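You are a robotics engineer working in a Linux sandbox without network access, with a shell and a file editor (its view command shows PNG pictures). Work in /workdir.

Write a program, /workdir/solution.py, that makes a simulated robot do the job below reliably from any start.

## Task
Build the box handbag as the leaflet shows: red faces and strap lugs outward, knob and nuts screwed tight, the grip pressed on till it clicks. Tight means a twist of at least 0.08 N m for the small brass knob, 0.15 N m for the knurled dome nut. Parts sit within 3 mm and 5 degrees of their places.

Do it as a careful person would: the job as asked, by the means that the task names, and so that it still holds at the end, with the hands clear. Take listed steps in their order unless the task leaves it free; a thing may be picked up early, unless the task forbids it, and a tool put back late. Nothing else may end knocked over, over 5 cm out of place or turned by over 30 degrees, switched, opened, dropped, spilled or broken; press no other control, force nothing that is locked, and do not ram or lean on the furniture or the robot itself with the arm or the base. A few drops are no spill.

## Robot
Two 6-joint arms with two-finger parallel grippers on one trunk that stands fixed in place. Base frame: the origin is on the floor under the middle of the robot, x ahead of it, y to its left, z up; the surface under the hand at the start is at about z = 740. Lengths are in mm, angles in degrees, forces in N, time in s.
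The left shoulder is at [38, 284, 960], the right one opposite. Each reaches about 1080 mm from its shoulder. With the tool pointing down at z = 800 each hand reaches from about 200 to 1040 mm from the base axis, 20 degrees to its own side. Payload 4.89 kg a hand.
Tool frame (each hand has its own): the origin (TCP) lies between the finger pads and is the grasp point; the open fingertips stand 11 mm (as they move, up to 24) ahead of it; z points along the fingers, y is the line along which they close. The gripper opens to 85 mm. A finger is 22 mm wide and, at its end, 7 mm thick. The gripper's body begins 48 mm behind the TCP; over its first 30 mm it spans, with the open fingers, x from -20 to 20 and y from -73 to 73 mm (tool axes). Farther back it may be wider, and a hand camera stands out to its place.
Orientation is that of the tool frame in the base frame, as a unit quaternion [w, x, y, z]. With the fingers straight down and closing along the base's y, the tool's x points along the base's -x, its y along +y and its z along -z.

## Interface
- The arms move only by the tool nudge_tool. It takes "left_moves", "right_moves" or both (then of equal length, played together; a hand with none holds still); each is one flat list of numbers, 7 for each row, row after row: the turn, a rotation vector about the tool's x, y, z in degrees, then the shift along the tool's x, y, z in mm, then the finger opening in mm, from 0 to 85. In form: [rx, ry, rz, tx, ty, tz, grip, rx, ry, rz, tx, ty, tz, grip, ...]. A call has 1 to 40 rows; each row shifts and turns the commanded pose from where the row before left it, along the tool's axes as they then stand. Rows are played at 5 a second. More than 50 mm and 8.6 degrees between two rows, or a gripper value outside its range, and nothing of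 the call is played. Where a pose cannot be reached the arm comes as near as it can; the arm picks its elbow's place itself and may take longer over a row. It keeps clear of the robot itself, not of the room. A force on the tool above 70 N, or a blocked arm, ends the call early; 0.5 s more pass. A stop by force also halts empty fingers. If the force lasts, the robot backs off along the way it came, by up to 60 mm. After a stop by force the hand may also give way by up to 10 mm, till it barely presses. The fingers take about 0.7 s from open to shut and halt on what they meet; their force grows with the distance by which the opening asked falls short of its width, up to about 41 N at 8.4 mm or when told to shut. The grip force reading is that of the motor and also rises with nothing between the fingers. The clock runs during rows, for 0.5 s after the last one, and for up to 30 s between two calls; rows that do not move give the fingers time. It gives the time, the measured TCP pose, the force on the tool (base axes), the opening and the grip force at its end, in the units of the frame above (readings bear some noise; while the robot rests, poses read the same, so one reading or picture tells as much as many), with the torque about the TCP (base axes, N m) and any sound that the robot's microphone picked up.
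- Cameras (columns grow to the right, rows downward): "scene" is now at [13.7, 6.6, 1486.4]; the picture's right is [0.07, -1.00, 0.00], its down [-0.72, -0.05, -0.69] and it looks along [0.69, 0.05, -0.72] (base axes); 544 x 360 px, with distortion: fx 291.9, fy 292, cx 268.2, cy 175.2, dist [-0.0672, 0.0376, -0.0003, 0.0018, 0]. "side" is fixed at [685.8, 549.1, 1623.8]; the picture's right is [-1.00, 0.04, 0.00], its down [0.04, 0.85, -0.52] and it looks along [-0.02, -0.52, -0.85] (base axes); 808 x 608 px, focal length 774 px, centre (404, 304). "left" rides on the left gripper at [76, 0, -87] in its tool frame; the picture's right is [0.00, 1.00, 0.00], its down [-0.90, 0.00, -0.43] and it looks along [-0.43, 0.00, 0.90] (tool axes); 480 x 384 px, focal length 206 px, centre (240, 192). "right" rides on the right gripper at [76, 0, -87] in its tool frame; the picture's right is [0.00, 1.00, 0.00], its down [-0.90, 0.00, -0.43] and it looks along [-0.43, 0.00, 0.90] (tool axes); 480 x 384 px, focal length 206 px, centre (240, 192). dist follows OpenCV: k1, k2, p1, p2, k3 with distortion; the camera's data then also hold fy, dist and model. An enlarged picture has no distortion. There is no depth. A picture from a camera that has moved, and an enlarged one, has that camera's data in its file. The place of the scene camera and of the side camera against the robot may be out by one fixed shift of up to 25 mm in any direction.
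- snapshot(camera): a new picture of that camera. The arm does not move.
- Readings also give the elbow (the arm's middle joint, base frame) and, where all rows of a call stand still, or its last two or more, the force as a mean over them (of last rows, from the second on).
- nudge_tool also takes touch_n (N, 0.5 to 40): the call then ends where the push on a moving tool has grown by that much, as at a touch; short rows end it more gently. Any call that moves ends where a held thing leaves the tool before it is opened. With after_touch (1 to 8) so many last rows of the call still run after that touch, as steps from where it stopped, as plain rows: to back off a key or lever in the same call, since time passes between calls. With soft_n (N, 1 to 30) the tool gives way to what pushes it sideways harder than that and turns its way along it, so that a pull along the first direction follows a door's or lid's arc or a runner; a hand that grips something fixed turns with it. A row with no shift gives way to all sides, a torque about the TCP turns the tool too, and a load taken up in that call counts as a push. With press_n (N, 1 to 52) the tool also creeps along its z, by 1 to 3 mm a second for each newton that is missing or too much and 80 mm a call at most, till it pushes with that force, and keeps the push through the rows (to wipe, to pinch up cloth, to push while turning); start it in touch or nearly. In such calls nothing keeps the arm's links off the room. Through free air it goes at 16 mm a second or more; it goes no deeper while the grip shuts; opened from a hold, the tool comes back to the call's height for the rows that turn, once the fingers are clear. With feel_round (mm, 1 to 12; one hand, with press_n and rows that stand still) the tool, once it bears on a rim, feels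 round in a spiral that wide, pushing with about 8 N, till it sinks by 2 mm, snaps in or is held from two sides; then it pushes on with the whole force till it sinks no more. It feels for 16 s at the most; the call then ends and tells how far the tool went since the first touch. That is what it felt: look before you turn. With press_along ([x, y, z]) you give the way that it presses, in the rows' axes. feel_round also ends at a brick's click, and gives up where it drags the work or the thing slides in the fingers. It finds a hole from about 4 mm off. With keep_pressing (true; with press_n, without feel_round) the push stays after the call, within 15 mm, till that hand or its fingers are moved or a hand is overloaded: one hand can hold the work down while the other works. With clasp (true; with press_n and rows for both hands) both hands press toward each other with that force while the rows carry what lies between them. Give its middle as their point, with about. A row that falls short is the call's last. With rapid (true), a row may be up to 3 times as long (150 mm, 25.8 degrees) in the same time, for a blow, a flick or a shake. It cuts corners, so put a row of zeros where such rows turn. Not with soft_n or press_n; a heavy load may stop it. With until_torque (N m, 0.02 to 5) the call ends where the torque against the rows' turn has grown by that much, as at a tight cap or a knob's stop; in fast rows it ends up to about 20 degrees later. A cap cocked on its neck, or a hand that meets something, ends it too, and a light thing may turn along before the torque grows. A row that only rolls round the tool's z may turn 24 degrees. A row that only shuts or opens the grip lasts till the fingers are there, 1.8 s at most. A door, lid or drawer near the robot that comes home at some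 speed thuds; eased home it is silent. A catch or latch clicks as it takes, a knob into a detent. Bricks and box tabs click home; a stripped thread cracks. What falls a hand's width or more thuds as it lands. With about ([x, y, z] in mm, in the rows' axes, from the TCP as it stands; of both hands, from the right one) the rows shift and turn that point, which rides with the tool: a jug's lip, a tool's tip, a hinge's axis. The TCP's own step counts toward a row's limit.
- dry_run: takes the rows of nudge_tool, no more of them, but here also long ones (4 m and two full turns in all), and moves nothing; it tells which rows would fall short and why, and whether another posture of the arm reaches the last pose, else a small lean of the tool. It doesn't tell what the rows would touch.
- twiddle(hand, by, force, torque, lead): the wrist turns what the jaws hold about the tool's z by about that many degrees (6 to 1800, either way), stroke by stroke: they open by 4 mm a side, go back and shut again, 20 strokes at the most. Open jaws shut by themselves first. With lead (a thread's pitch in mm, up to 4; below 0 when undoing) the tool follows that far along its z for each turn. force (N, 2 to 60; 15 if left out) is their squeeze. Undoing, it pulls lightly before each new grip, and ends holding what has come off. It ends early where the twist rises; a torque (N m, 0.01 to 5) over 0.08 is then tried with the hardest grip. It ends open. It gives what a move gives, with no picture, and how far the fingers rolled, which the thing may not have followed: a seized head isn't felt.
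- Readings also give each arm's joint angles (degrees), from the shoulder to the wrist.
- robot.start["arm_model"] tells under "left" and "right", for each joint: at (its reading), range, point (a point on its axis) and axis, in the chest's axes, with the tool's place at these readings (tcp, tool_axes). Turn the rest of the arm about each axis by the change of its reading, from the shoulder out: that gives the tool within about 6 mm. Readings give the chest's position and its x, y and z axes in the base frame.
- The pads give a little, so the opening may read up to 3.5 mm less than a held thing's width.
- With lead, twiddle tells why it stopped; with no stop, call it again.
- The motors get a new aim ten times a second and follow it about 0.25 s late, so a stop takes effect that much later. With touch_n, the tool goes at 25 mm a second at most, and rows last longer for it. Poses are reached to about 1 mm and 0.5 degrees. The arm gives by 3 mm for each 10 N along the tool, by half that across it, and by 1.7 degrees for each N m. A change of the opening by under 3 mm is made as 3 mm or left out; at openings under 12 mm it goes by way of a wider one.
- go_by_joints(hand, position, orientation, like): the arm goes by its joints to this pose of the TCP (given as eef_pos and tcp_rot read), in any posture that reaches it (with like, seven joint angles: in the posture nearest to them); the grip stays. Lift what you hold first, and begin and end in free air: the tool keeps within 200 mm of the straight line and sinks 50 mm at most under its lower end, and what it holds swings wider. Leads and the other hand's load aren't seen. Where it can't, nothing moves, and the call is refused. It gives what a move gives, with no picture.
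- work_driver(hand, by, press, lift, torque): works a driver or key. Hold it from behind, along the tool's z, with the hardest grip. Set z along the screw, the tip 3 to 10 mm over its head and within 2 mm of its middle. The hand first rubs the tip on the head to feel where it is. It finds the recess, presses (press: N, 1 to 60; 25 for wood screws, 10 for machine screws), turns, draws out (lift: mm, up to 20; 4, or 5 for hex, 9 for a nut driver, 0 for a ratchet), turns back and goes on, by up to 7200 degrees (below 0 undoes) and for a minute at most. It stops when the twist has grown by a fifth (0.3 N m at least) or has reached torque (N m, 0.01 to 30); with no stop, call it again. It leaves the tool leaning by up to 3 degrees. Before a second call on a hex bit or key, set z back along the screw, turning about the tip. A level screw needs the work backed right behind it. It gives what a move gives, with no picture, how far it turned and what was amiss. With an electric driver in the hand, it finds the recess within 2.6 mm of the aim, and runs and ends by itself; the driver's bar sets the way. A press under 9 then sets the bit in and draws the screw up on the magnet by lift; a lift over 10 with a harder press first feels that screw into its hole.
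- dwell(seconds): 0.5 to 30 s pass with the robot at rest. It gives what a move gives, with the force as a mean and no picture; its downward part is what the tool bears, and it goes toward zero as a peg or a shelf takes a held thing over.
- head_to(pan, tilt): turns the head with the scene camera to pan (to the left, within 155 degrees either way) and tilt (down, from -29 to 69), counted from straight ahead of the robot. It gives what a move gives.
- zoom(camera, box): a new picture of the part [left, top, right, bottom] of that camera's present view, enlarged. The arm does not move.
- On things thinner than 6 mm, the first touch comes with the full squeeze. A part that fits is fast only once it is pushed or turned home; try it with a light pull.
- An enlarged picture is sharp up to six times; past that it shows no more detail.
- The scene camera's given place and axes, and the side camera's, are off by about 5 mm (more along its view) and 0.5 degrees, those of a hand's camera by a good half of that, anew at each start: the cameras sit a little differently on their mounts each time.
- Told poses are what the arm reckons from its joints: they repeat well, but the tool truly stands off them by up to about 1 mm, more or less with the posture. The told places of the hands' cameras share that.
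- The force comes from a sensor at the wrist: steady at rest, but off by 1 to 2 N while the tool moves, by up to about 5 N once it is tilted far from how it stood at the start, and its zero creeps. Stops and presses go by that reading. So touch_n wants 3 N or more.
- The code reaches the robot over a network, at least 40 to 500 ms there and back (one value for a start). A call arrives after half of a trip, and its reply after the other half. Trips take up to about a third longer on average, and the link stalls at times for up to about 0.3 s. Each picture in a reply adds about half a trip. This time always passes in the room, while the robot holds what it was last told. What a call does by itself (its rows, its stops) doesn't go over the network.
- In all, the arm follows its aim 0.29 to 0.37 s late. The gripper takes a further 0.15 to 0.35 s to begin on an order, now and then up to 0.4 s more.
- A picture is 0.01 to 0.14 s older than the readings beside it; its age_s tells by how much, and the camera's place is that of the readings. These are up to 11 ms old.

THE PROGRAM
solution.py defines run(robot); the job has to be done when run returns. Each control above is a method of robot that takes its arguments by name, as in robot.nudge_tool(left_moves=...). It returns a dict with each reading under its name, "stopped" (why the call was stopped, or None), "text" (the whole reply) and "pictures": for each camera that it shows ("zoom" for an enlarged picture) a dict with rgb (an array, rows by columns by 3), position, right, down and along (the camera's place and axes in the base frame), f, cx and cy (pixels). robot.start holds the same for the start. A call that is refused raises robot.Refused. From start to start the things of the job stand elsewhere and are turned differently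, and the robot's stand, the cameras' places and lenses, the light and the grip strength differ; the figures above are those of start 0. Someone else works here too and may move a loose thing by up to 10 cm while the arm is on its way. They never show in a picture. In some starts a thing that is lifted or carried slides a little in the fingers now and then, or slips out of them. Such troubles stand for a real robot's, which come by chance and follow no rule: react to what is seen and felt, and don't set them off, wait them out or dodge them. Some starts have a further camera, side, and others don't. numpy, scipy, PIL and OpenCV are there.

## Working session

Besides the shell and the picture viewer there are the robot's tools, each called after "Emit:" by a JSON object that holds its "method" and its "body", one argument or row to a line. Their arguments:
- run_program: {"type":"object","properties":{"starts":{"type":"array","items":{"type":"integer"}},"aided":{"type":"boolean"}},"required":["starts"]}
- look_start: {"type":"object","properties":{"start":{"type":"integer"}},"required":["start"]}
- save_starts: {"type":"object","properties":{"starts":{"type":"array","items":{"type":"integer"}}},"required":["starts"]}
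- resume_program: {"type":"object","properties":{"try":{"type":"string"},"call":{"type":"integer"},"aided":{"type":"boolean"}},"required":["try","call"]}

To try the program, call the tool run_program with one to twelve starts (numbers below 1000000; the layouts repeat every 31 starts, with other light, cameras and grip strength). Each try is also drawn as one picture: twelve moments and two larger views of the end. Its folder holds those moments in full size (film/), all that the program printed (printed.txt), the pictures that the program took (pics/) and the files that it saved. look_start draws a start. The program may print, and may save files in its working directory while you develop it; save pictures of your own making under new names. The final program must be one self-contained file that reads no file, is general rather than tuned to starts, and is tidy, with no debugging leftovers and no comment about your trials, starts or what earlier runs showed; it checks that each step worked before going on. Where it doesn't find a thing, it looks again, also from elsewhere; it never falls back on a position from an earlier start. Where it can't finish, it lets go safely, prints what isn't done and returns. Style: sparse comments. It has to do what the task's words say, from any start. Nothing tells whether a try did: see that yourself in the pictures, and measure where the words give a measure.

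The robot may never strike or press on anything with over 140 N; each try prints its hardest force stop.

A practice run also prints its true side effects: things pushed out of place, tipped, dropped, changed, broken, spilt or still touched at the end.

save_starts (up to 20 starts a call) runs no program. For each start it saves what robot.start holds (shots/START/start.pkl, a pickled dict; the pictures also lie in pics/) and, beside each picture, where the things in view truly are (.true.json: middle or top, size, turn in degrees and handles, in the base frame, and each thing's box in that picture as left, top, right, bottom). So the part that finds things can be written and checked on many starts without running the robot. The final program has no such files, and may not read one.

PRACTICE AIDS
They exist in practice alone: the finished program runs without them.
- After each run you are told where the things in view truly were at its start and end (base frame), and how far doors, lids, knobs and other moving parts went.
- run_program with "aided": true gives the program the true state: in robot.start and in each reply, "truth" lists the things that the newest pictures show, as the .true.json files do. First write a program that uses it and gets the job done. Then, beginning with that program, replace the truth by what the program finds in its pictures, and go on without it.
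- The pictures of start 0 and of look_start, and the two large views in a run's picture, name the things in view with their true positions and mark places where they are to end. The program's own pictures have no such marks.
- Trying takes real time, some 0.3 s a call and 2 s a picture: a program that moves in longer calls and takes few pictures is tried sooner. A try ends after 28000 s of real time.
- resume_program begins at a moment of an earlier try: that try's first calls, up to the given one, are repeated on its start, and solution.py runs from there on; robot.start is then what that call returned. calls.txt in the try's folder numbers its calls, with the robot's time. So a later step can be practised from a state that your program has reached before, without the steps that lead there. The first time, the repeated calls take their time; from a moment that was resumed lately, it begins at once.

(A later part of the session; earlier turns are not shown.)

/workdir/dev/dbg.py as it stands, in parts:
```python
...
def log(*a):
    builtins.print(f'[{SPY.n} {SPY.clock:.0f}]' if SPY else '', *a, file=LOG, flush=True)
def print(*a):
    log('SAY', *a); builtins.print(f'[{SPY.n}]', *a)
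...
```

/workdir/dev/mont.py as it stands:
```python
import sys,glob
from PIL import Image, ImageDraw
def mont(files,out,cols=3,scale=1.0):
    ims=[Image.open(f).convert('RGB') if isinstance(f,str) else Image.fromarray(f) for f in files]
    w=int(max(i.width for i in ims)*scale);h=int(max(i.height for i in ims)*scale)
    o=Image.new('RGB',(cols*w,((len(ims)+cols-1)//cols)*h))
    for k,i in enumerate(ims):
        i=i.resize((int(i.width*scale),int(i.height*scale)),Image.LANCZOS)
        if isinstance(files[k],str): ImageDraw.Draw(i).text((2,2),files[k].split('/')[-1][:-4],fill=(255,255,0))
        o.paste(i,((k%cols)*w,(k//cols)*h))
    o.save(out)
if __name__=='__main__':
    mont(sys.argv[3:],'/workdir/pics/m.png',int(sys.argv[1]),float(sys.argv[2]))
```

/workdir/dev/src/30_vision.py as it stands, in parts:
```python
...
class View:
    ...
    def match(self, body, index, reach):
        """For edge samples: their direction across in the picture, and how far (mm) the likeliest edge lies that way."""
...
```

```bash
cd /workdir; for s in 0 2 3 5 6 8 10 16; do stat -c "%n %y" runs/021_start$s/log.txt; done; dmesg 2>/dev/null | tail -5; cat /sys/fs/cgroup/memory.events 2>/dev/null; cat /sys/fs/cgroup/memory.max /sys/fs/cgroup/memory.peak 2>/dev/null; df -h /workdir | tail -1; du -sh runs; cat dev/brief.sh; cat dev/show.py; cat dev/off.py
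```

```text
runs/021_start0/log.txt 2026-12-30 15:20:10.249475422 +0000
runs/021_start2/log.txt 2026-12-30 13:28:04.109777486 +0000
runs/021_start3/log.txt 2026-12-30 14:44:30.289571525 +0000
runs/021_start5/log.txt 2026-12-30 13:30:39.989770485 +0000
runs/021_start6/log.txt 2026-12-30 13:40:47.993743180 +0000
runs/021_start8/log.txt 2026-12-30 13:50:21.945717405 +0000
runs/021_start10/log.txt 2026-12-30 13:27:06.537780071 +0000
runs/021_start16/log.txt 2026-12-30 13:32:18.761766049 +0000
/dev/vda        252G  3.0G   79G   4% /
1.5G	runs
#!/bin/bash
# brief.sh RUN : short log
sed -n '/STEP/,$p' /workdir/runs/$1*/log.txt | grep -E "${2:-FIT|STEP|lower|TRUTH|measure|Trouble|Error}" | grep -v "FIT.*measure_hold" | cut -c1-${3:-130}
exec(open('/workdir/dev/off.py').read())
r=sys.argv[1];ims=[]
for i in sys.argv[2:]:
    B,V,O,f=replay(r,int(i))
    B=[unb(b) for b in f['after']]
    for v,x in list(zip(V,f['fixes']))[:4]:
        v.fix=x;im=draw(v,B,1.0,O);cv2.putText(im,f'{i} {f["who"]} {f["agree"]:.2f}',(4,14),0,.5,(255,255,0));ims.append(im)
mont(ims,'/workdir/pics/m.png',3,1.0)
import sys,glob,pickle,json,os
sys.path.insert(0,'/workdir/dev')
from mont import mont
for f in sorted(glob.glob('/workdir/dev/src/*.py')):
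    exec(compile(open(f).read(),f,'exec'))
def draw(view,bodies,scale=1.0,others=()):
    im=cv2.resize(view.rgb,None,fx=scale,fy=scale,interpolation=cv2.INTER_CUBIC)
    for b in bodies:
        i=view.edges(b,list(bodies)+list(others))
        if len(i)==0: continue
        p=(view.project(apply(b.pose,b.shape.edge[i]))[0]+.5)*scale-.5
        for u in p: cv2.circle(im,(int(round(u[0])),int(round(u[1]))),1 if scale>=1.5 else 0,(0,255,0),-1)
    return im
def tool(p):
    T=frame(p['tcp'][0]);T[:3,:3]=p['tcp'][1];return T
def unpack(d,fix=np.eye(4)):
    P=d['told'];v=View(dict(rgb=d['rgb'],position=P[:3,3],right=P[:3,0],down=P[:3,1],along=P[:3,2],f=d['f'],cx=d['centre'][0]+.5,cy=d['centre'][1]+.5),d['camera'],d.get('fix',fix),[gripper(*h) for h in d['hands']])
    return v
np.set_printoptions(suppress=True,precision=2,linewidth=170)
def six(T): return np.r_[T[:3, 3], turn_of(T)]
def unb(b): return gripper(b[1],b[2]) if b[0]=='gripper' else Body(b[0],b[1].copy())
def loadv(run,d):
    P=d['told'];fs=sorted(glob.glob(f'{run}/pics/*_zoom.png'),key=lambda f:int(f.split('/')[-1].split('_')[0]))[d['n']-1:]
    rgb=cv2.imread(fs[0])[...,::-1].copy()
    v=View(dict(rgb=rgb,position=P[:3,3],right=P[:3,0],down=P[:3,1],along=P[:3,2],f=d['f'],cx=d['centre'][0]+.5,cy=d['centre'][1]+.5),d['camera'],d['fix'],[unb(h) for h in d['hands']])
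    v.n=d['n'];return v
def rundir(r): return r if '/' in r else glob.glob(f'/workdir/runs/{r}*')[0]
def fits(r): return pickle.load(open(rundir(r)+'/fits.pkl','rb'))
def replay(r,i):
    f=fits(r)[i]
    return [unb(b) for b in f['before']],[loadv(rundir(r),v) for v in f['views']],[unb(b) for b in f['others']],f
```

```bash
cd /workdir; grep -n "STEP badge" runs/021_start2/log.txt | head -3; awk '/STEP badge/{c++} c>=1 && c<=2' runs/021_start2/log.txt | cut -c1-260 | head -40
```

```text
154:[161 332] STEP badge
164:[166 340] STEP badge
174:[171 351] STEP badge
[161 332] STEP badge
[161 332] DO take left badge [ -0.   0.  87.   0. 180.   0.] 20
[162 338]   nudge l 15  [551.3, 331.5, 947.2] F [-0.5, -0.2, 0.1] T [0.04, -0.09, 0.0] w 20.1 j 84.5 
[164 340]   nudge l 5  [600.0, 250.2, 901.0] F [-0.7, 0.9, 0.3] T [-0.13, -0.09, 0.01] w 20.1 j 93.6 
[166 340] FIT62 from_afar board 0.72 moved [ 0. -0. -0.  0.  0. -0.] mid [574.66   0.1  752.9 ] tilt 0
[166 340] FIT63 inspect badge 0.91 moved [-0.57 -0.07  0.01 -0.   -0.61 -0.04] mid [595.77 250.43 787.  ] tilt 1
[166 340] FIT64 inspect badge 0.92 moved [ 0.14  0.11  0.   -0.   -0.6   0.03] mid [596.48 250.61 787.  ] tilt 179
[166 340] FIT65 inspect badge 0.87 moved [-0.46 -0.03  0.01 -0.   -0.4  -0.01] mid [595.88 250.47 787.  ] tilt 179
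[166 340] FIT66 inspect badge 0.96 moved [ 0.15  0.12  0.   -0.   -0.61  0.03] mid [596.49 250.61 787.  ] tilt 1
[166 340] inspect False TRUTH [([595.0, 250.0, 787.0], -90.0, 2)]
[166 340] STEP badge
[166 340] DO take left badge [ -0.   0.  87.   0. 180.   0.] 20
[167 348]   nudge l 26  [650.0, 170.8, 945.3] F [-0.8, 0.3, 0.3] T [-0.03, -0.11, 0.01] w 20.1 j -79.3 
[169 351]   nudge l 5  [599.1, 250.5, 901.1] F [-1.2, -0.5, -0.3] T [0.08, -0.18, 0.01] w 20.1 j -86.4 
[171 351] FIT67 from_afar board 0.72 moved [ 0. -0. -0.  0.  0. -0.] mid [574.66   0.1  752.9 ] tilt 0
[171 351] FIT68 inspect badge 0.75 moved [-0.37 -0.37  0.    0.    0.02  0.12] mid [596.12 250.25 787.  ] tilt 1
[171 351] FIT69 inspect badge 0.86 moved [-0.85 -0.29 -0.01  0.    0.5   0.09] mid [595.64 250.33 786.99] tilt 178
[171 351] FIT70 inspect badge 0.71 moved [-0.36 -0.36  0.    0.    0.01  0.12] mid [596.13 250.26 787.  ] tilt 179
[171 351] FIT71 inspect badge 0.93 moved [-0.94 -0.32 -0.01  0.01  0.59  0.08] mid [595.55 250.3  786.99] tilt 2
[171 351] inspect False TRUTH [([595.0, 250.0, 787.0], -90.0, 2)]
```

```bash
cd /workdir; grep -E "STEP|SAY|DO |inspect |seated|lower|measure_hold [0-9]|STOCK" runs/021_start0/log.txt | grep -v "FIT.* inspect" | cut -c1-170 | head -150
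```

```text
[75 94] STOCK FIT9 640s missing [] badge[747,251,787]t1 divider[796,251,783]t0 pocket[847,251,787]t2 handle[675,-260,779]t0 rim[867,-308,758]t11 top[726,-228,758]t0 end[6
[75 94] STEP end
[75 94] DO take left end [  0.   0.  80. 127. 127.  -0.] 36
[79 102] inspect True TRUTH [([653.0, 189.0, 790.0], 109.0, 0), ([666.0, 330.0, 790.0], 149.0, 0)]
[83 110] measure_hold 0.73 hold [-0.47  0.39  0.21 -0.27  0.   -0.19]
[84 112] DO mount left end [88.  0. 16.  0.  0.  0.]
[88 116] measure_hold 0.74 hold [-0.6   0.43  0.21 -0.31  0.   -0.13]
[93 133] lower -0.0
[100 140] FIT22 seated end 0.84 moved [ 0.19  0.16  0.24  0.01 -0.12 -0.31] mid [770.06  88.11 806.24] tilt 0
[100 140] FIT23 seated end 0.84 moved [ 0.2   0.19 -3.73  0.08 -0.15 -0.32] mid [770.07  88.14 806.27] tilt 0
[100 140] FIT24 seated end 0.77 moved [ 0.16  0.14 -6.45  0.24 -0.2  -0.31] mid [770.03  88.09 807.55] tilt 0
[100 140] seated True TRUTH [([769.0, 87.0, 806.0], 90.0, 0), ([666.0, 330.0, 790.0], 149.0, 0)]
[100 140] STEP end
[100 140] DO take left end [  0.   0.  80. 127. 127.  -0.] 36
[105 151] inspect True TRUTH [([769.0, 87.0, 806.0], 90.0, 0), ([666.0, 330.0, 790.0], 149.0, 0)]
[109 159] measure_hold 0.71 hold [-0.21  0.57  0.51  0.33  0.06 -0.04]
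[110 161] DO mount left end [-88.   0.  16.   0.   0. 180.]
[114 169] measure_hold 0.78 hold [ 0.24  0.74  5.92 -0.12 -0.19 -0.74]
[117 179] lower 106.49
[119 183] lower 106.49
[121 187] lower 106.69
[123 191] lower 106.29
[125 195] lower 106.49
[127 199] lower 106.29
[129 203] lower 106.49
[131 207] lower 106.49
[137 213] measure_hold 0.75 hold [ 0.32  0.73  5.92 -0.17 -0.19 -0.7 ]
[140 224] lower 106.49
[142 228] lower 106.39
[144 232] lower 106.29
[146 236] lower 106.29
[148 240] lower 106.49
[150 244] lower 106.19
[152 248] lower 106.19
[154 252] lower 106.59
[160 257] measure_hold 0.76 hold [ 0.31  0.71  5.91 -0.48 -0.19 -0.79]
[165 274] lower 0.89
[172 284] FIT47 seated end 0.87 moved [ 0.14 -0.07  0.17  0.04 -0.11 -0.27] mid [770.16 -86.65 806.17] tilt 0
[172 284] FIT48 seated end 0.86 moved [ 0.13 -0.06 -3.78  0.02 -0.11 -0.28] mid [770.15 -86.64 806.22] tilt 0
[172 284] FIT49 seated end 0.77 moved [ 0.06  0.05 -6.59  0.05 -0.06 -0.29] mid [770.08 -86.53 807.41] tilt 0
[172 284] seated True TRUTH [([770.0, 89.0, 806.0], 90.0, 0), ([770.0, -87.0, 806.0], -90.0, 0)]
[172 284] STEP divider
[172 284] DO take left divider [ -0.   0.  70.   0. 180.   0.] 20
[177 293] inspect True TRUTH [([795.0, 250.0, 783.0], -90.0, 0)]
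[181 300] measure_hold 0.78 hold [-0.23  0.45 -0.23 -0.   -0.   -0.06]
[182 303] DO mount left divider [  0.   0.  21.   0.   0. 180.]
[186 308] measure_hold 0.71 hold [-0.12  0.43 -0.5   0.44 -0.92 -0.03]
[191 325] lower 0.87
[198 333] FIT64 seated divider 0.89 moved [ 0.64  0.98  0.98  0.11 -0.33  0.07] mid [770.77   2.56 804.98] tilt 0
[198 333] FIT65 seated divider 0.86 moved [ 0.64  0.96 -3.01  0.12 -0.33  0.08] mid [770.77   2.54 804.99] tilt 0
[198 333] FIT66 seated divider 0.7 moved [-0.71 -1.76 -0.35 -0.05 -0.44  0.01] mid [769.42  -0.18 811.65] tilt 0
[198 333] seated True TRUTH [([770.0, 2.0, 804.0], -90.0, 0)]
[198 333] STEP badge
[198 333] DO take left badge [ -0.   0.  87.   0. 180.   0.] 20
[203 342] inspect False TRUTH [([744.0, 250.0, 787.0], -90.0, 0)]
[203 342] STEP badge
[203 342] DO take left badge [ -0.   0.  87.   0. 180.   0.] 20
[208 353] inspect False TRUTH [([744.0, 250.0, 787.0], -90.0, 0)]
[208 353] STEP badge
[208 353] DO take left badge [ -0.   0.  87.   0. 180.   0.] 20
[213 366] inspect False TRUTH [([744.0, 250.0, 787.0], -90.0, 0)]
[213 366] STEP badge
[213 366] DO take left badge [ -0.   0.  87.   0. 180.   0.] 20
[218 377] inspect False TRUTH [([744.0, 250.0, 787.0], -90.0, 0)]
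[218 377] STEP badge
[218 377] DO take left badge [ -0.   0.  87.   0. 180.   0.] 20
[223 389] inspect False TRUTH [([744.0, 250.0, 787.0], -90.0, 0)]
[223 389] STEP badge
[223 389] DO take left badge [ -0.   0.  87.   0. 180.   0.] 20
[228 399] inspect False TRUTH [([744.0, 250.0, 787.0], -90.0, 0)]
[228 399] STEP badge
[228 399] DO take left badge [ -0.   0.  87.   0. 180.   0.] 20
[233 410] inspect False TRUTH [([744.0, 250.0, 787.0], -90.0, 0)]
[233 410] STEP badge
[233 410] DO take left badge [ -0.   0.  87.   0. 180.   0.] 20
[238 421] inspect False TRUTH [([744.0, 250.0, 787.0], -90.0, 0)]
[238 421] STEP badge
[238 421] DO take left badge [ -0.   0.  87.   0. 180.   0.] 20
[243 432] inspect True TRUTH [([744.0, 250.0, 787.0], -90.0, 0)]
[247 440] measure_hold 0.8 hold [ 0.08  0.17 -0.02  0.    0.08 -0.14]
[248 442] DO mount left badge [ 0. 21. 21.  0.  0.  0.]
[252 447] measure_hold 0.76 hold [ 0.26 -0.39 -0.02 -0.    0.08  0.13]
[257 465] lower -0.0
[264 473] FIT123 seated badge 0.83 moved [-0.01 -0.04  0.06  0.07  0.92  0.2 ] mid [749.35   2.14 808.06] tilt 1
[264 473] FIT124 seated badge 0.53 moved [ 0.18 -0.03  0.12 -0.02 -0.05  0.26] mid [749.54   2.15 812.12] tilt 0
[264 473] FIT125 seated badge 0.67 moved [ 0.22 -0.08 -1.06  0.18 -0.62  0.22] mid [749.58   2.09 814.94] tilt 1
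[264 473] seated True TRUTH [([749.0, 2.0, 808.0], -90.0, 0)]
[264 473] STEP pocket
[264 473] DO take left pocket [ -0.   0.  87.   0. 180.   0.] 20
[269 482] inspect True TRUTH [([847.0, 250.0, 787.0], 90.0, 2)]
[273 490] measure_hold 0.75 hold [-0.43  0.51 -0.31 -0.   -0.   -0.01]
[274 493] DO mount left pocket [  0. -21.  21.   0.   0. 180.]
[278 497] measure_hold 0.81 hold [-0.74  0.78 -0.31 -0.   -0.   -0.33]
[281 506] lower 77
[284 513] lower 77
[287 520] lower 77
[293 526] measure_hold 0.89 hold [-1.07  0.12  5.61 -0.69  1.76  0.07]
[298 544] lower 0.7
[305 552] FIT146 seated pocket 0.89 moved [-1.47 -0.31  0.93  0.02  0.87  0.03] mid [790.17   0.99 808.93] tilt 1
[305 552] FIT147 seated pocket 0.78 moved [-2.62 -0.72  1.38  0.17  0.33  0.05] mid [789.01   0.58 813.38] tilt 0
[305 552] FIT148 seated pocket 0.53 moved [ 0.07 -0.05 -7.19  0.19  4.81  0.1 ] mid [791.7    1.25 808.81] tilt 5
[305 552] seated True TRUTH [([791.0, 1.0, 808.0], 90.0, 0)]
[305 552] STEP rim
[305 552] DO take right rim [ -0.   0.  17.   0. 180.   0.] 74
[310 567] inspect True TRUTH [([867.0, -308.0, 757.0], -96.0, 11)]
[314 574] measure_hold 0.84 hold [-0.2   0.03  0.29  0.73  0.18  0.04]
[315 577] DO mount right rim [ 0.  0. 98.  0.  0.  0.]
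[319 583] measure_hold 0.77 hold [-0.02 -0.83  0.29  0.25  0.18  0.55]
[322 593] lower 29.32
[324 597] lower 29.42
[328 606] lower -0.08
[336 616] FIT162 seated rim 0.82 moved [-0.9  -0.44  1.61  0.12  0.33  0.  ] mid [768.49   0.63 852.61] tilt 0
[336 616] FIT163 seated rim 0.81 moved [-0.9  -0.43 -2.38  0.12  0.34  0.  ] mid [768.49   0.64 852.62] tilt 0
[336 616] FIT164 seated rim 0.44 moved [-2.14  0.56 -0.15 -0.14  6.32 -0.31] mid [767.25   1.62 858.85] tilt 6
[336 616] seated True TRUTH [([769.0, 1.0, 851.0], -90.0, 0)]
[336 616] STEP top
[336 616] DO take right top [-45.   0.  25.   0. 180.   0.] 55
[340 626] inspect True TRUTH [([725.0, -228.0, 758.0], 89.0, 0)]
[344 634] measure_hold 0.88 hold [-0.22 -0.31  0.16  0.    0.16 -0.19]
[345 637] DO put_down right [ 790. -240.  749.   -0.   -0.    0.]
[350 650] STEP top
[350 650] DO take right top [ -0.   0.  28.   0. 180.   0.] 62
[354 656] inspect True TRUTH [([789.0, -239.0, 758.0], -180.0, 0)]
[358 663] measure_hold 0.87 hold [ 0.77 -0.3   0.36 -0.   -0.23 -0.04]
[359 665] DO mount right top [  0.   0. 101.   0.   0.   0.]
[363 671] measure_hold 0.84 hold [ 0.93 -0.26  0.36  0.   -0.23  0.  ]
[367 684] lower -1.4
[375 695] FIT180 seated top 0.86 moved [ 0.5   0.   -0.14  0.32  0.69  0.13] mid [769.4    0.67 858.86] tilt 1
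[375 695] FIT181 seated top 0.83 moved [ 0.35  0.16 -3.45  0.04  1.22  0.06] mid [769.25   0.83 859.55] tilt 1
[375 695] FIT182 seated top 0.61 moved [-0.95  0.26 -1.94 -0.03  7.48  0.04] mid [767.96   0.92 865.06] tilt 7
[375 695] seated True TRUTH [([769.0, 1.0, 858.0], -90.0, 0)]
[375 695] STEP knob
[375 695] DO take right knob [ -0.  -0.  27. -90. 156.   0.] 33.8
[379 707] inspect True TRUTH [([598.0, -83.0, 757.0], 180.0, 0)]
[383 714] measure_hold 0.73 hold [-0.66 -0.19  0.43  0.    0.03 -0.  ]
[384 716] DO mount right knob [   0.    0.  112.   -0.   -0. -135.]
[388 723] measure_hold 0.63 hold [-0.68 -0.22  0.43  0.    0.03 -0.  ]
[391 732] lower 3.5
[405 893] FIT198 seated knob 0.84 moved [ 0.28  0.35 -0.44 -1.48 -0.36  0.01] mid [769.65   0.97 868.56] tilt 2
[405 893] FIT199 seated knob 0.78 moved [ 0.02  0.49 -3.3  -0.72 -0.97 -0.04] mid [769.39   1.11 869.7 ] tilt 1
[405 893] FIT200 seated knob 0.51 moved [-1.58  0.37  0.13 -0.7  -1.16 -0.05] mid [767.79   0.99 877.13] tilt 1
[405 893] seated True TRUTH [([769.0, 1.0, 868.0], 50.0, 0)]
[405 893] STEP lug
[405 893] DO take left lug [  3.   0.  25.   0. 180.   0.] 38
[410 907] inspect True TRUTH [([650.0, 81.0, 759.0], 90.0, 0), ([650.0, -81.0, 759.0], -90.0, 0)]
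[414 914] measure_hold 0.82 hold [-0.61  0.1   0.4   0.    0.08 -0.48]
[415 916] DO mount left lug [ 88.   0. 106.   0.   0.   0.]
[419 920] measure_hold 0.84 hold [ 0.2   0.24 -1.2   0.14  1.03 -0.28]
[422 930] lower 16.7
[424 934] lower 16.7
```

View /workdir/runs/021_start0/film.png

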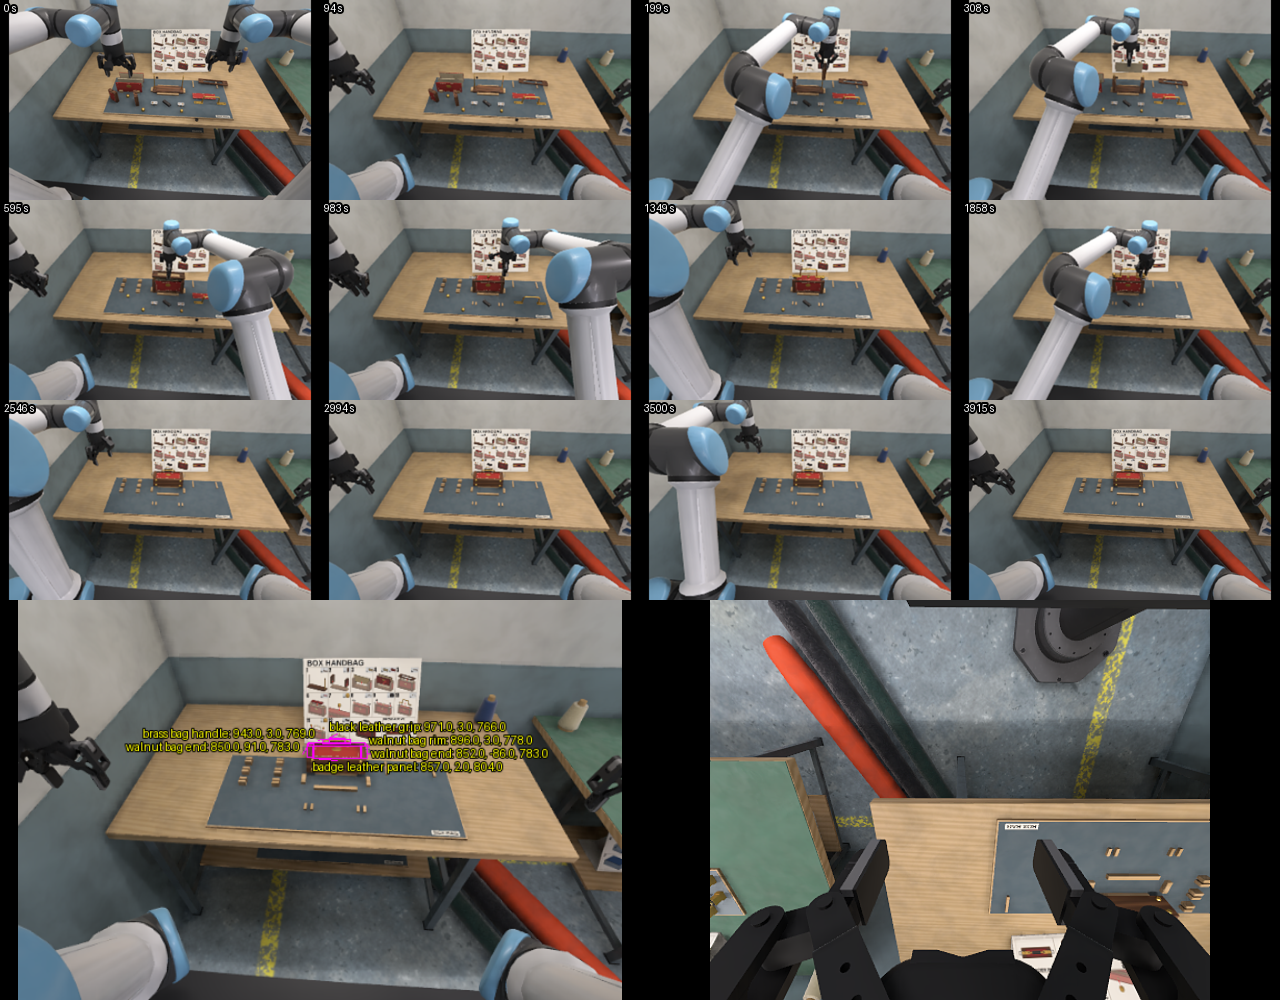

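```bash
cd /workdir; grep -E "STEP|SAY|DO |inspect |seated|lower|measure_hold [0-9]|STOCK" runs/021_start0/log.txt | grep -v "FIT.* inspect" | cut -c1-170 | sed -n 151,290p | grep -v "FIT.*seated"
```

```text
[428 941] lower 1.2
[435 949] seated True TRUTH [([769.0, 100.0, 857.0], 90.0, 0), ([650.0, -81.0, 759.0], -90.0, 0)]
[435 949] STEP lug
[435 949] DO take right lug [  3.   0.  25.   0. 180.   0.] 38
[440 963] inspect True TRUTH [([769.0, 100.0, 857.0], 90.0, 0), ([650.0, -81.0, 759.0], -90.0, 0)]
[444 970] measure_hold 0.78 hold [-0.31 -0.17  0.6  -0.    0.24  0.33]
[445 973] DO mount right lug [-88.   0. 106.   0.   0. 180.]
[449 977] measure_hold 0.8 hold [-0.34 -0.06  0.6  -0.    0.24  0.35]
[452 986] lower 15.31
[456 994] lower -0.19
[464 1004] seated True TRUTH [([769.0, 100.0, 857.0], 90.0, 0), ([770.0, -98.0, 857.0], -89.0, 0)]
[464 1004] STEP collar
[464 1004] DO take left collar [  0.   0.  26. 127. 127.  -0.] 33.2
[469 1019] inspect True TRUTH [([904.0, 82.0, 745.0], -178.0, 0), ([548.0, -168.0, 745.0], -53.0, 0)]
[473 1026] measure_hold 0.37 hold [ 0.18  0.02 -0.49 -0.    0.   -0.  ]
[474 1029] DO mount left collar [ 88.   0. 110.   0.   0. -75.]
[478 1033] measure_hold 0.69 hold [ 3.05  0.39 -5.82 -0.02 -1.6   0.  ]
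[481 1040] lower 24.72
[484 1045] lower 26.12
[487 1050] lower 24.52
[490 1056] lower 26.22
[493 1061] lower 25.02
[496 1066] lower 24.32
[501 1076] lower 4.42
[508 1083] seated True TRUTH [([769.0, 89.0, 864.0], 106.0, 0), ([548.0, -168.0, 745.0], -53.0, 0)]
[508 1083] STEP collar
[508 1083] DO take right collar [  0.   0.  26. 127. 127.  -0.] 33.2
[514 1099] inspect True TRUTH [([769.0, 89.0, 864.0], 106.0, 0), ([548.0, -168.0, 745.0], -53.0, 0)]
[518 1106] measure_hold 0.49 hold [-0.51 -0.23  0.41  0.   -0.11 -0.  ]
[519 1109] DO mount right collar [-88.   0. 110.   0.   0.  90.]
[523 1113] measure_hold 0.81 hold [ 2.35 -0.4  -3.75 -0.04  0.48  0.06]
[526 1120] lower 26.44
[529 1125] lower 26.64
[532 1130] lower 25.84
[535 1135] lower 26.84
[538 1140] lower 26.74
[541 1145] lower 26.44
[544 1150] lower 26.74
[547 1155] lower 26.64
[553 1161] measure_hold 0.81 hold [ 2.33 -0.41 -3.75 -0.04  0.48  0.06]
[556 1169] lower 26.84
[559 1174] lower 26.84
[562 1179] lower 26.84
[567 1189] lower 4.44
[574 1198] seated True TRUTH [([769.0, 90.0, 864.0], 106.0, 0), ([769.0, -87.0, 864.0], 38.0, 0)]
[574 1198] STEP handle
[574 1198] DO take right handle [ -0.   0.  69.   0. 180.   0.] 23.8
[578 1207] inspect True TRUTH [([675.0, -260.0, 779.0], -90.0, 0)]
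[582 1214] measure_hold 0.78 hold [-0.23 -0.29 -0.09  0.    0.24 -0.12]
[583 1217] DO mount right handle [  0.   0. 120.   0.   0.   0.]
[587 1221] measure_hold 0.75 hold [ 0.17 -0.51 -0.09 -0.    0.24  0.08]
[590 1233] lower 0.1
[597 1241] seated True TRUTH [([769.0, 2.0, 899.0], -90.0, 0)]
[597 1241] STEP nut
[597 1241] DO take left nut [ -0.  -0.  26. -23. 178.   0.] 36.8
[602 1260] inspect True TRUTH [([699.0, 253.0, 758.0], -90.0, 0), ([594.0, 142.0, 758.0], 178.0, 0)]
[606 1268] measure_hold 0.68 hold [-1.23  0.25  0.53  0.   -0.45 -0.  ]
[607 1271] DO mount left nut [ 88.   0. 124.   0.   0. 165.]
[608 1274] SAY the nut slipped out of the fingers
[608 1274] STEP survey
[646 1317] STOCK FIT296 0s missing [] grip[654,5,757]t0 nut[594,142,758]t0 nut[706,215,819]t7
[646 1317] STEP nut
[646 1317] DO take left nut [   0.   -0.   26.  -47. -174.   -0.] 36.8
[650 1330] SAY the nut is not where it was
[650 1330] STEP survey
[689 1378] STOCK FIT303 6s missing [] grip[653,6,757]t0 nut[594,143,758]t0 nut[679,276,759]t90
[689 1378] STEP nut
[689 1378] DO take left nut [ -0.   0.  26.  69. 166.  -0.] 36.8
[693 1396] inspect True TRUTH [([679.0, 275.0, 759.0], -151.0, 90), ([594.0, 142.0, 758.0], 178.0, 0)]
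[697 1404] measure_hold 0.73 hold [-1.08  0.25  0.04  0.    0.09  0.  ]
[698 1406] SAY the nut slipped out of the fingers
[698 1406] STEP survey
[736 1449] STOCK FIT312 5s missing [] grip[653,5,757]t0 nut[680,276,759]t90 nut[593,144,758]t0
[736 1449] STEP nut
[736 1449] DO take left nut [ -0.  -0.  26. -23. 178.   0.] 36.8
[740 1467] inspect True TRUTH [([679.0, 275.0, 759.0], -151.0, 90), ([593.0, 143.0, 758.0], -177.0, 0)]
[744 1474] measure_hold 0.69 hold [-0.94  0.4  -0.35 -0.    0.2  -0.  ]
[745 1477] DO mount left nut [ 88.   0. 124.   0.   0. 165.]
[749 1484] measure_hold 0.8 hold [ 1.65  0.4  -1.97  0.04 -3.74  0.01]
[752 1492] lower 7.71
[802 1739] seated True TRUTH [([679.0, 275.0, 759.0], -151.0, 90), ([769.0, 89.0, 882.0], -43.0, 0)]
[802 1739] STEP nut
[802 1739] DO take left nut [  0. -21.   6. -69. -69. -69.] 36.8
[806 1749] inspect True TRUTH [([679.0, 275.0, 759.0], -151.0, 90), ([769.0, 89.0, 882.0], -43.0, 0)]
[810 1756] measure_hold 0.8 hold [ 0.08  0.36  0.25 -0.    0.    0.  ]
[811 1759] DO put_down left [680. 270. 759. -69. -69.  69.]
[816 1774] STEP nut
[816 1774] DO take left nut [   0.  -18.   23. -101. -101.  -42.] 36.8
[820 1779] inspect True TRUTH [([670.0, 270.0, 759.0], 90.0, 90), ([769.0, 89.0, 882.0], -43.0, 0)]
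[824 1786] measure_hold 0.57 hold [ 0.26  0.34 -0.07 -0.    0.03  0.  ]
[825 1789] DO put_down left [670. 270. 749.  -0.   0.  90.]
[830 1803] STEP nut
[830 1803] DO take left nut [   0.    0.   26.   69. -166.    0.] 36.8
[834 1811] inspect True TRUTH [([670.0, 270.0, 758.0], 124.0, 0), ([769.0, 89.0, 882.0], -43.0, 0)]
[838 1818] measure_hold 0.73 hold [-0.53  0.23  0.34  0.   -0.02  0.  ]
[839 1821] DO mount left nut [-88.   0. 124.   0.   0. 135.]
[843 1830] measure_hold 0.76 hold [-0.52  0.26  0.34  0.   -0.02  0.  ]
[846 1838] lower 5.6
[894 2075] seated True TRUTH [([770.0, -88.0, 882.0], -107.0, 0), ([770.0, 88.0, 882.0], -43.0, 0)]
[894 2075] STEP grip
[894 2075] DO take left grip [ -0.   0.  26.   0. 180.   0.] 34
[898 2086] inspect True TRUTH [([653.0, 5.0, 757.0], -133.0, 0)]
[902 2093] measure_hold 0.85 hold [-0.89  0.41 -0.17 -0.    0.    0.1 ]
[903 2095] DO mount left grip [  0.   0. 169.   0.   0. 180.]
[907 2100] measure_hold 0.82 hold [-1.49  0.42 -0.17 -0.    0.    0.03]
[910 2110] lower 2.0
[922 2132] seated False TRUTH [([771.0, 0.0, 927.0], -90.0, 0)]
[922 2132] SAY the grip does not sit in its place
[922 2132] STEP survey
[960 2175] STOCK FIT380 0s missing [] grip[769,2,926]t0
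[960 2175] STEP grip
[960 2175] DO take left grip [ -0.   0.  26.   0. 180.   0.] 34
[964 2187] inspect True TRUTH [([771.0, 0.0, 927.0], -90.0, 0)]
[968 2194] measure_hold 0.87 hold [-1.8   0.38 -0.15  0.    0.08 -0.14]
[969 2196] DO mount left grip [  0.   0. 169.   0.   0. 180.]
[973 2198] measure_hold 0.75 hold [-1.79  0.4  -0.15  0.    0.08 -0.14]
```

```bash
cd /workdir; awk '/STEP grip/{c++} c==1' runs/021_start0/log.txt | cut -c1-330 | head -60
```

```text
[894 2075] STEP grip
[894 2075] DO take left grip [ -0.   0.  26.   0. 180.   0.] 34
[895 2083]   nudge l 22  [635.5, -87.9, 886.2] F [-0.2, 0.3, 1.1] T [-0.01, -0.02, 0.0] w 34.5 j -101.2 
[897 2086]   nudge l 5  [652.7, 5.8, 840.6] F [-0.3, 0.0, 0.8] T [0.04, -0.05, 0.01] w 34.5 j -108.8 
[898 2086] FIT365 inspect grip 1.04 moved [-0.29  0.25 -0.    0.    0.   -0.2 ] mid [653.     5.73 757.  ] tilt 0
[898 2086] FIT366 inspect grip 0.69 moved [-0.07  0.34 -0.    0.    0.   -0.12] mid [653.22   5.81 757.  ] tilt 180
[898 2086] FIT367 inspect grip 0.72 moved [ 0.16  0.15  1.7  -6.33 -3.83  0.42] mid [653.46   5.62 758.7 ] tilt 97
[898 2086] FIT368 inspect grip 0.68 moved [-0.6   0.94  1.98 11.19  1.14 -1.08] mid [652.69   6.42 758.98] tilt 98
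[898 2086] inspect True TRUTH [([653.0, 5.0, 757.0], -133.0, 0)]
[899 2088]   nudge l 3  [653.1, 5.5, 805.3] F [-0.1, 0.4, 0.5] T [-0.01, -0.01, 0.01] w 34.5 j -108.7 
[900 2091]   nudge l 9 {'touch_n': 5} [653.0, 5.4, 775.1] F [-0.3, 1.0, 1.2] T [-0.12, -0.04, 0.01] w 34.5 j -108.7 
[901 2093]   nudge l 3  [653.0, 5.4, 775.1] F [-0.4, 0.8, 1.5] T [-0.1, -0.04, 0.01] w 18.0 j -108.7 
[902 2093] FIT369 measure_hold grip 0.85 moved [-1.13  0.41 -0.   -0.    0.    0.1 ] mid [652.61   5.53 756.51] tilt 0
[902 2093] measure_hold 0.85 hold [-0.89  0.41 -0.17 -0.    0.    0.1 ]
[903 2095]   nudge l 5  [652.7, 6.2, 805.0] F [-0.2, 0.4, 0.2] T [-0.02, -0.01, -0.01] w 18.0 j -108.8 
[903 2095] DO mount left grip [  0.   0. 169.   0.   0. 180.]
[904 2100]   nudge l 18  [814.4, 3.5, 977.3] F [-0.6, 0.4, 1.1] T [-0.03, -0.07, 0.02] w 18.0 j -70.2 
[905 2100] FIT371 sight handle 0.85 moved [ 1.32 -2.22  0.    0.   -0.    0.  ] mid [770.54   0.05 899.1 ] tilt 0
[906 2100] FIT372 from_afar tips 0.73 moved [-0. -0.  0.  0.  0.  0.] mid [770.46  -0.64 880.5 ] tilt 0
[907 2100] FIT373 measure_hold grip 0.82 moved [-0.6   0.   -0.   -0.    0.   -0.07] mid [814.3    2.66 958.99] tilt 0
[907 2100] measure_hold 0.82 hold [-1.49  0.42 -0.17 -0.    0.    0.03]
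[908 2105]   nudge l 5  [771.0, 1.8, 969.0] F [-0.2, 0.5, 0.8] T [-0.02, -0.01, -0.01] w 18.0 j -69.0 
[909 2106]   nudge l 3 {'touch_n': 6} [770.4, 1.7, 958.0] F [-0.3, 0.6, 0.5] T [-0.05, -0.05, 0.01] w 18.0 j -68.5 
[910 2110]   nudge l 10 {'touch_n': 6} [770.6, 1.7, 946.1] F [-0.4, 0.8, 2.0] T [-0.08, -0.03, 0.01] w 18.0 j -68.5 stopped in row 10 (left hand): the force on the tool changed by as much as was asked; the commanded pose now lies on the row's line, as far along as the tool got
[910 2110] lower 2.0
[911 2112]   nudge l 8 {'press_n': 15} [770.5, 0.2, 945.9] F [-1.4, -1.9, 14.6] T [-0.09, -0.02, -0.01] w 18.0 j -68.5 
[912 2115]   nudge l 8 {'press_n': 28} [770.6, -0.3, 945.0] F [-2.0, -3.0, 27.1] T [0.04, 0.08, -0.01] w 18.0 j -68.5 heard: snap
[913 2117]   nudge l 8 {'press_n': 40} [770.9, 0.3, 937.7] F [-3.6, -1.8, 34.2] T [-0.03, 0.08, 0.0] w 18.0 j -68.5 
[914 2122]   nudge l 8 {'press_n': 50} [770.8, 0.7, 899.9] F [0.5, -1.5, 19.2] T [0.21, -0.07, 0.0] w 15.5 j -68.4 
[915 2124]   nudge l 3  [770.7, 0.7, 899.9] F [-0.3, 0.7, 0.9] T [-0.07, -0.02, -0.01] w 26.5 j -68.4 
[916 2126]   nudge l 7  [770.4, 2.0, 949.7] F [-0.4, 0.6, 0.3] T [-0.05, -0.05, -0.02] w 26.5 j -68.4 
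[917 2128]   nudge l 3  [770.2, 0.8, 960.2] F [-0.5, 0.3, 0.5] T [-0.01, -0.07, 0.0] w 26.5 j -68.4 
[918 2132]   nudge l 16  [809.1, 0.5, 993.7] F [-0.5, 0.6, 0.3] T [-0.05, -0.05, 0.0] w 26.5 j 19.9 
[920 2132] FIT375 verify tips 0.0 moved [0. 0. 0. 0. 0. 0.] mid [769.14   1.58 880.5 ] tilt 0
[922 2132] FIT376 from_afar base 0.71 moved [-0. -0.  0.  0.  0. -0.] mid [769.14   1.58 816.5 ] tilt 0
[922 2132] FIT377 seated grip 0.88 moved [ 2.2  -2.02 -0.41  0.08 -0.25  0.26] mid [771.41   0.25 925.59] tilt 0
[922 2132] FIT378 seated grip 0.88 moved [ 1.97 -2.1  -3.62 -0.43  0.04  0.1 ] mid [771.18   0.17 926.38] tilt 0
[922 2132] FIT379 seated grip 0.65 moved [ 0.55 -1.58 -1.53  0.16 -2.46  0.38] mid [769.77   0.69 932.47] tilt 2
[922 2132] seated False TRUTH [([771.0, 0.0, 927.0], -90.0, 0)]
[922 2132] SAY the grip does not sit in its place
[922 2132] STEP survey
[923 2138]   nudge l 9  [639.6, 191.5, 1050.6] F [-0.4, 0.7, 0.9] T [-0.07, -0.03, -0.01] w 85.2 j 8.9 
[928 2143]   nudge l 12  [758.6, 282.0, 1048.7] F [-0.3, 0.4, 0.9] T [-0.04, -0.04, -0.01] w 85.2 j -74.5 
[933 2150]   nudge l 20  [669.3, 331.7, 1049.0] F [-0.3, 0.7, 1.0] T [-0.06, -0.03, -0.01] w 85.2 j 55.8 
[938 2155]   nudge l 11  [379.7, 468.8, 1100.0] F [-0.1, 0.9, 0.6] T [-0.09, 0.0, -0.01] w 85.2 j -32.8 
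[939 2158]   nudge r 12  [638.7, -188.0, 1049.1] F [1.1, 0.5, 0.4] T [-0.06, 0.15, 0.01] w 85.2 j 9.4 
[944 2163]   nudge r 13  [759.5, -278.4, 1049.7] F [0.7, 0.4, 0.0] T [-0.06, 0.12, 0.01] w 85.2 j -74.2 
[949 2170]   nudge r 20  [669.2, -328.4, 1049.3] F [0.9, 0.5, 0.2] T [-0.06, 0.14, 0.0] w 85.2 j 55.7 
[954 2175]   nudge r 11  [379.3, -468.8, 1100.1] F [1.3, 0.5, -0.1] T [-0.06, 0.18, 0.0] w 85.2 j -32.9 
[960 2175] STOCK FIT380 0s missing [] grip[769,2,926]t0
```

```bash
cd /workdir; cat > dev/brief.sh <<'E'
#!/bin/bash
# brief.sh RUN [width]: short log, runs of 'lower' joined
python3 - "$@" <<'P'
import sys,glob,re
f=glob.glob(f'/workdir/runs/{sys.argv[1]}/log.txt')[0]; W=int(sys.argv[2]) if len(sys.argv)>2 else 400
out=[]
for l in open(f):
    m=re.match(r'\[(\d+) (\d+)[^\]]*\] (\S+) ?(.*)',l.rstrip())
    if not m:
        if 'Error' in l or 'File' in l: out.append(l.rstrip())
        continue
    n,t,tag,rest=m.groups(); rest=re.sub(r' +',' ',rest)
    if tag=='STEP': out.append(f'[{n} {t}] {rest}:')
    elif tag=='DO': out[-1]+=' '+' '.join(rest.split()[:2]).replace(' left','L').replace(' right','R')
    elif tag=='lower': out[-1]+=f' v{float(rest):.1f}'
    elif tag=='measure_hold': out[-1]+=' h'+rest.split()[0]+'('+','.join(f'{float(x):.1f}' for x in re.findall(r'-?\d+\.\d*',rest.split('[')[1])[:5:1]).replace('-0.0','0').replace('0.0','0')+')'
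    elif tag in('inspect','seated'): out[-1]+=f' {tag[0]}:{rest.split()[0][0]}'+('' if rest.startswith('True') else rest.split('TRUTH')[1].replace('.0','').replace(' ',''))
    elif tag=='SAY': out.append(f'[{n} {t}] !! {rest}')
    elif tag=='STOCK': out.append(f'[{n} {t}] STOCK {rest}')
for o in out: print(o[:W])
P
E
dev/brief.sh 021_start3 | head -50; grep -ho "heard: .*" runs/*/log.txt | cut -c1-40 | sort | uniq -c
```

```text
[81 116] STOCK FIT9 837s missing ['collar'] badge[698,300,787]t1 divider[746,300,783]t0 pocket[797,300,787]t2 handle[558,-272,779]t0 rim[830,-211,757]t4 top[701,-199,758]t0 end[621,382,790]t0 end[513,126,790]t0 grip[582,57,757]t0 lug[600,131,759]t0 lug[600,-31,759]t0 nut[535,380,758]t0 nut[790,50,759]t0 knob[652,133,757]t0 collar[622,284,754]t0
[107 163] STOCK FIT10 11s missing [] badge[697,299,787]t0 divider[746,300,783]t0 pocket[797,300,787]t2 handle[558,-272,779]t0 rim[829,-211,757]t3 top[701,-199,758]t0 end[621,383,790]t0 end[513,126,790]t0 grip[581,57,757]t0 lug[600,131,759]t0 lug[600,-31,759]t0 nut[536,380,758]t0 nut[790,50,759]t0 knob[651,133,757]t0 collar[622,284,754]t0 collar[497,71,749]t90
[107 163] end: takeL i:T h0.84(-0.3,0.1,-0.3,-0.2,0) mountL h0.78(-0.3,0.1,-0.3,-0.2,0) v-0.2 s:T
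[133 241] end: takeL i:T h0.86(-0.1,0.2,0.5,0.1,-0.2) mountL h0.76(-0.1,0.2,0.5,0,-0.2) v-0.1 s:T
[158 303] divider: takeL i:T h0.79(0.6,0.1,0,0,0.1) mountL h0.77(0.4,0.9,0,0,0.1) v0.1 s:T
[184 359] badge: takeL i:T h0.79(-0.5,-0.2,-0.2,0,0) mountL h0.57(-0.5,0.1,0.9,1.6,0) v-1.2 s:T
[210 414] pocket: takeL i:T h0.72(-0.1,0.4,0,0,-0.2) mountL h0.81(-0.3,-0.1,0,0,-0.2) v0.1 s:T
[236 468] rim: takeR i:T h0.83(0.2,0,0.1,0,-0.1) mountR h0.79(0.7,-0.7,0.1,-0.7,-0.1) v23.5 v0.5 s:T
[265 537] top: takeR i:T h0.85(0.2,-0.1,-0.1,0,0) mountR h0.82(0.6,-0.1,-1.5,-0.2,-0.7) v0.5 s:T
[288 590] knob: takeL i:T h0.68(0.8,0.1,0.4,0,0.1) put_downL
[303 634] knob: takeL i:T h0.73(-0.3,0.1,-0.2,0,0.1) mountL h0.74(-0.3,0.1,-0.2,0,0.1) v3.8 s:T
[335 840] lug: takeL i:T h0.83(0.1,0.1,-0.4,0,0) mountL h0.79(1.0,0.3,-2.2,0.2,0.8) v17.2 v17.0 v17.0 v17.1 v17.0 v16.6 v1.7 s:T
[372 917] lug: takeR i:T h0.78(-0.4,0.1,0.2,0,0) mountR h0.64(-0.4,0.2,0.2,0,0) v-0.4 s:T
[398 973] collar: takeL i:T h0.46(0.5,0,-0.5,0,0) mountL h0.77(3.6,0.1,-3.7,0,-3.3) v23.6 v24.3 v23.5 v25.2 v24.7 v3.5 s:T
[439 1058] collar: takeL i:T h0.52(-0.2,-0.1,0.7,0,0) put_downL
[453 1101] collar: takeR i:T h0.71(0.8,0,-0.5,0,-0.2) put_downR
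[469 1142] collar: takeR i:F[([721,139,864],-37,0),([559,-100,754],178,180)]
[473 1148] collar: takeR i:T h0.54(0.3,-0.2,0.3,0,0) mountR h0.68(1.7,-0.1,-2.0,0,-0.8) v22.9 v22.9 v2.1 s:T
[503 1204] handle: takeR i:T h0.77(0.5,0.1,0.2,0,-0.1) mountR h0.74(1.5,0,-1.6,-0.1,-0.5) v4.2 s:T
[526 1252] nut: takeL i:T h0.57(0.7,-0.2,0.1,0,-0.1) put_downL
[542 1308] nut: takeR i:T h0.78(-0.3,-0.1,0,0,0.1) mountR h0.76(-0.3,-0.1,0,0,0.1) v7.5 s:T
[610 1605] nut: takeL i:T h0.78(0.2,0.1,0.4,0,0.1) mountL h0.79(-1.7,0.1,2.0,0,2.5) v5.5 s:T
[675 1896] grip: takeR i:T h0.88(-1.0,0.1,-0.1,0,-0.1) mountR h0.8(0.3,0.1,-1.8,0.1,0.6) v3.9 s:F[([721,50,927],89,0)]
[704 1962] !! the grip does not sit in its place
[704 1962] survey:
[744 2021] STOCK FIT318 0s missing [] grip[721,50,926]t0
[744 2021] grip: takeL i:T h0.88(-0.5,0.1,0.2,0,-0.2) mountL h0.84(-0.6,0.1,0.2,0,-0.2) v7.0 s:F[([536,51,789],-90,88)]
[772 2086] !! the grip does not sit in its place
[772 2086] survey:
[810 2138] STOCK FIT334 0s missing [] grip[721,50,926]t0
[810 2138] grip: takeL i:F[([536,51,789],-90,88)]
[814 2153] grip: takeL i:F[([536,51,789],-90,88)]
[818 2160] grip: takeL
[822 2173] !! the grip is not where it was
[822 2173] survey:
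[860 2225] STOCK FIT347 3s missing [] grip[537,51,777]t90
[860 2225] grip: takeL
[864 2244] !! the grip is not where it was
[864 2244] survey:
[903 2299] STOCK FIT352 4s missing [] grip[537,47,777]t90
[903 2299] grip: takeL
[907 2320] !! the grip is not where it was
[907 2320] survey:
[945 2374] STOCK FIT357 7s missing ['grip']
[971 2431] STOCK FIT358 7s missing [] grip[536,51,788]t86
[971 2431] grip: takeL i:T
[981 2470] !! the fingers missed the grip
[981 2470] survey:
[1019 2520] STOCK FIT363 0s missing [] grip[537,54,787]t92
[1019 2520] grip: takeL i:T h0.81(1.3,0.3,1.1,0,0.1) put_downL
      2 heard: snap
      2 heard: thud
      1 heard: thud stopped in row 10 (left hand
      1 heard: thud stopped in row 24 (right han
```

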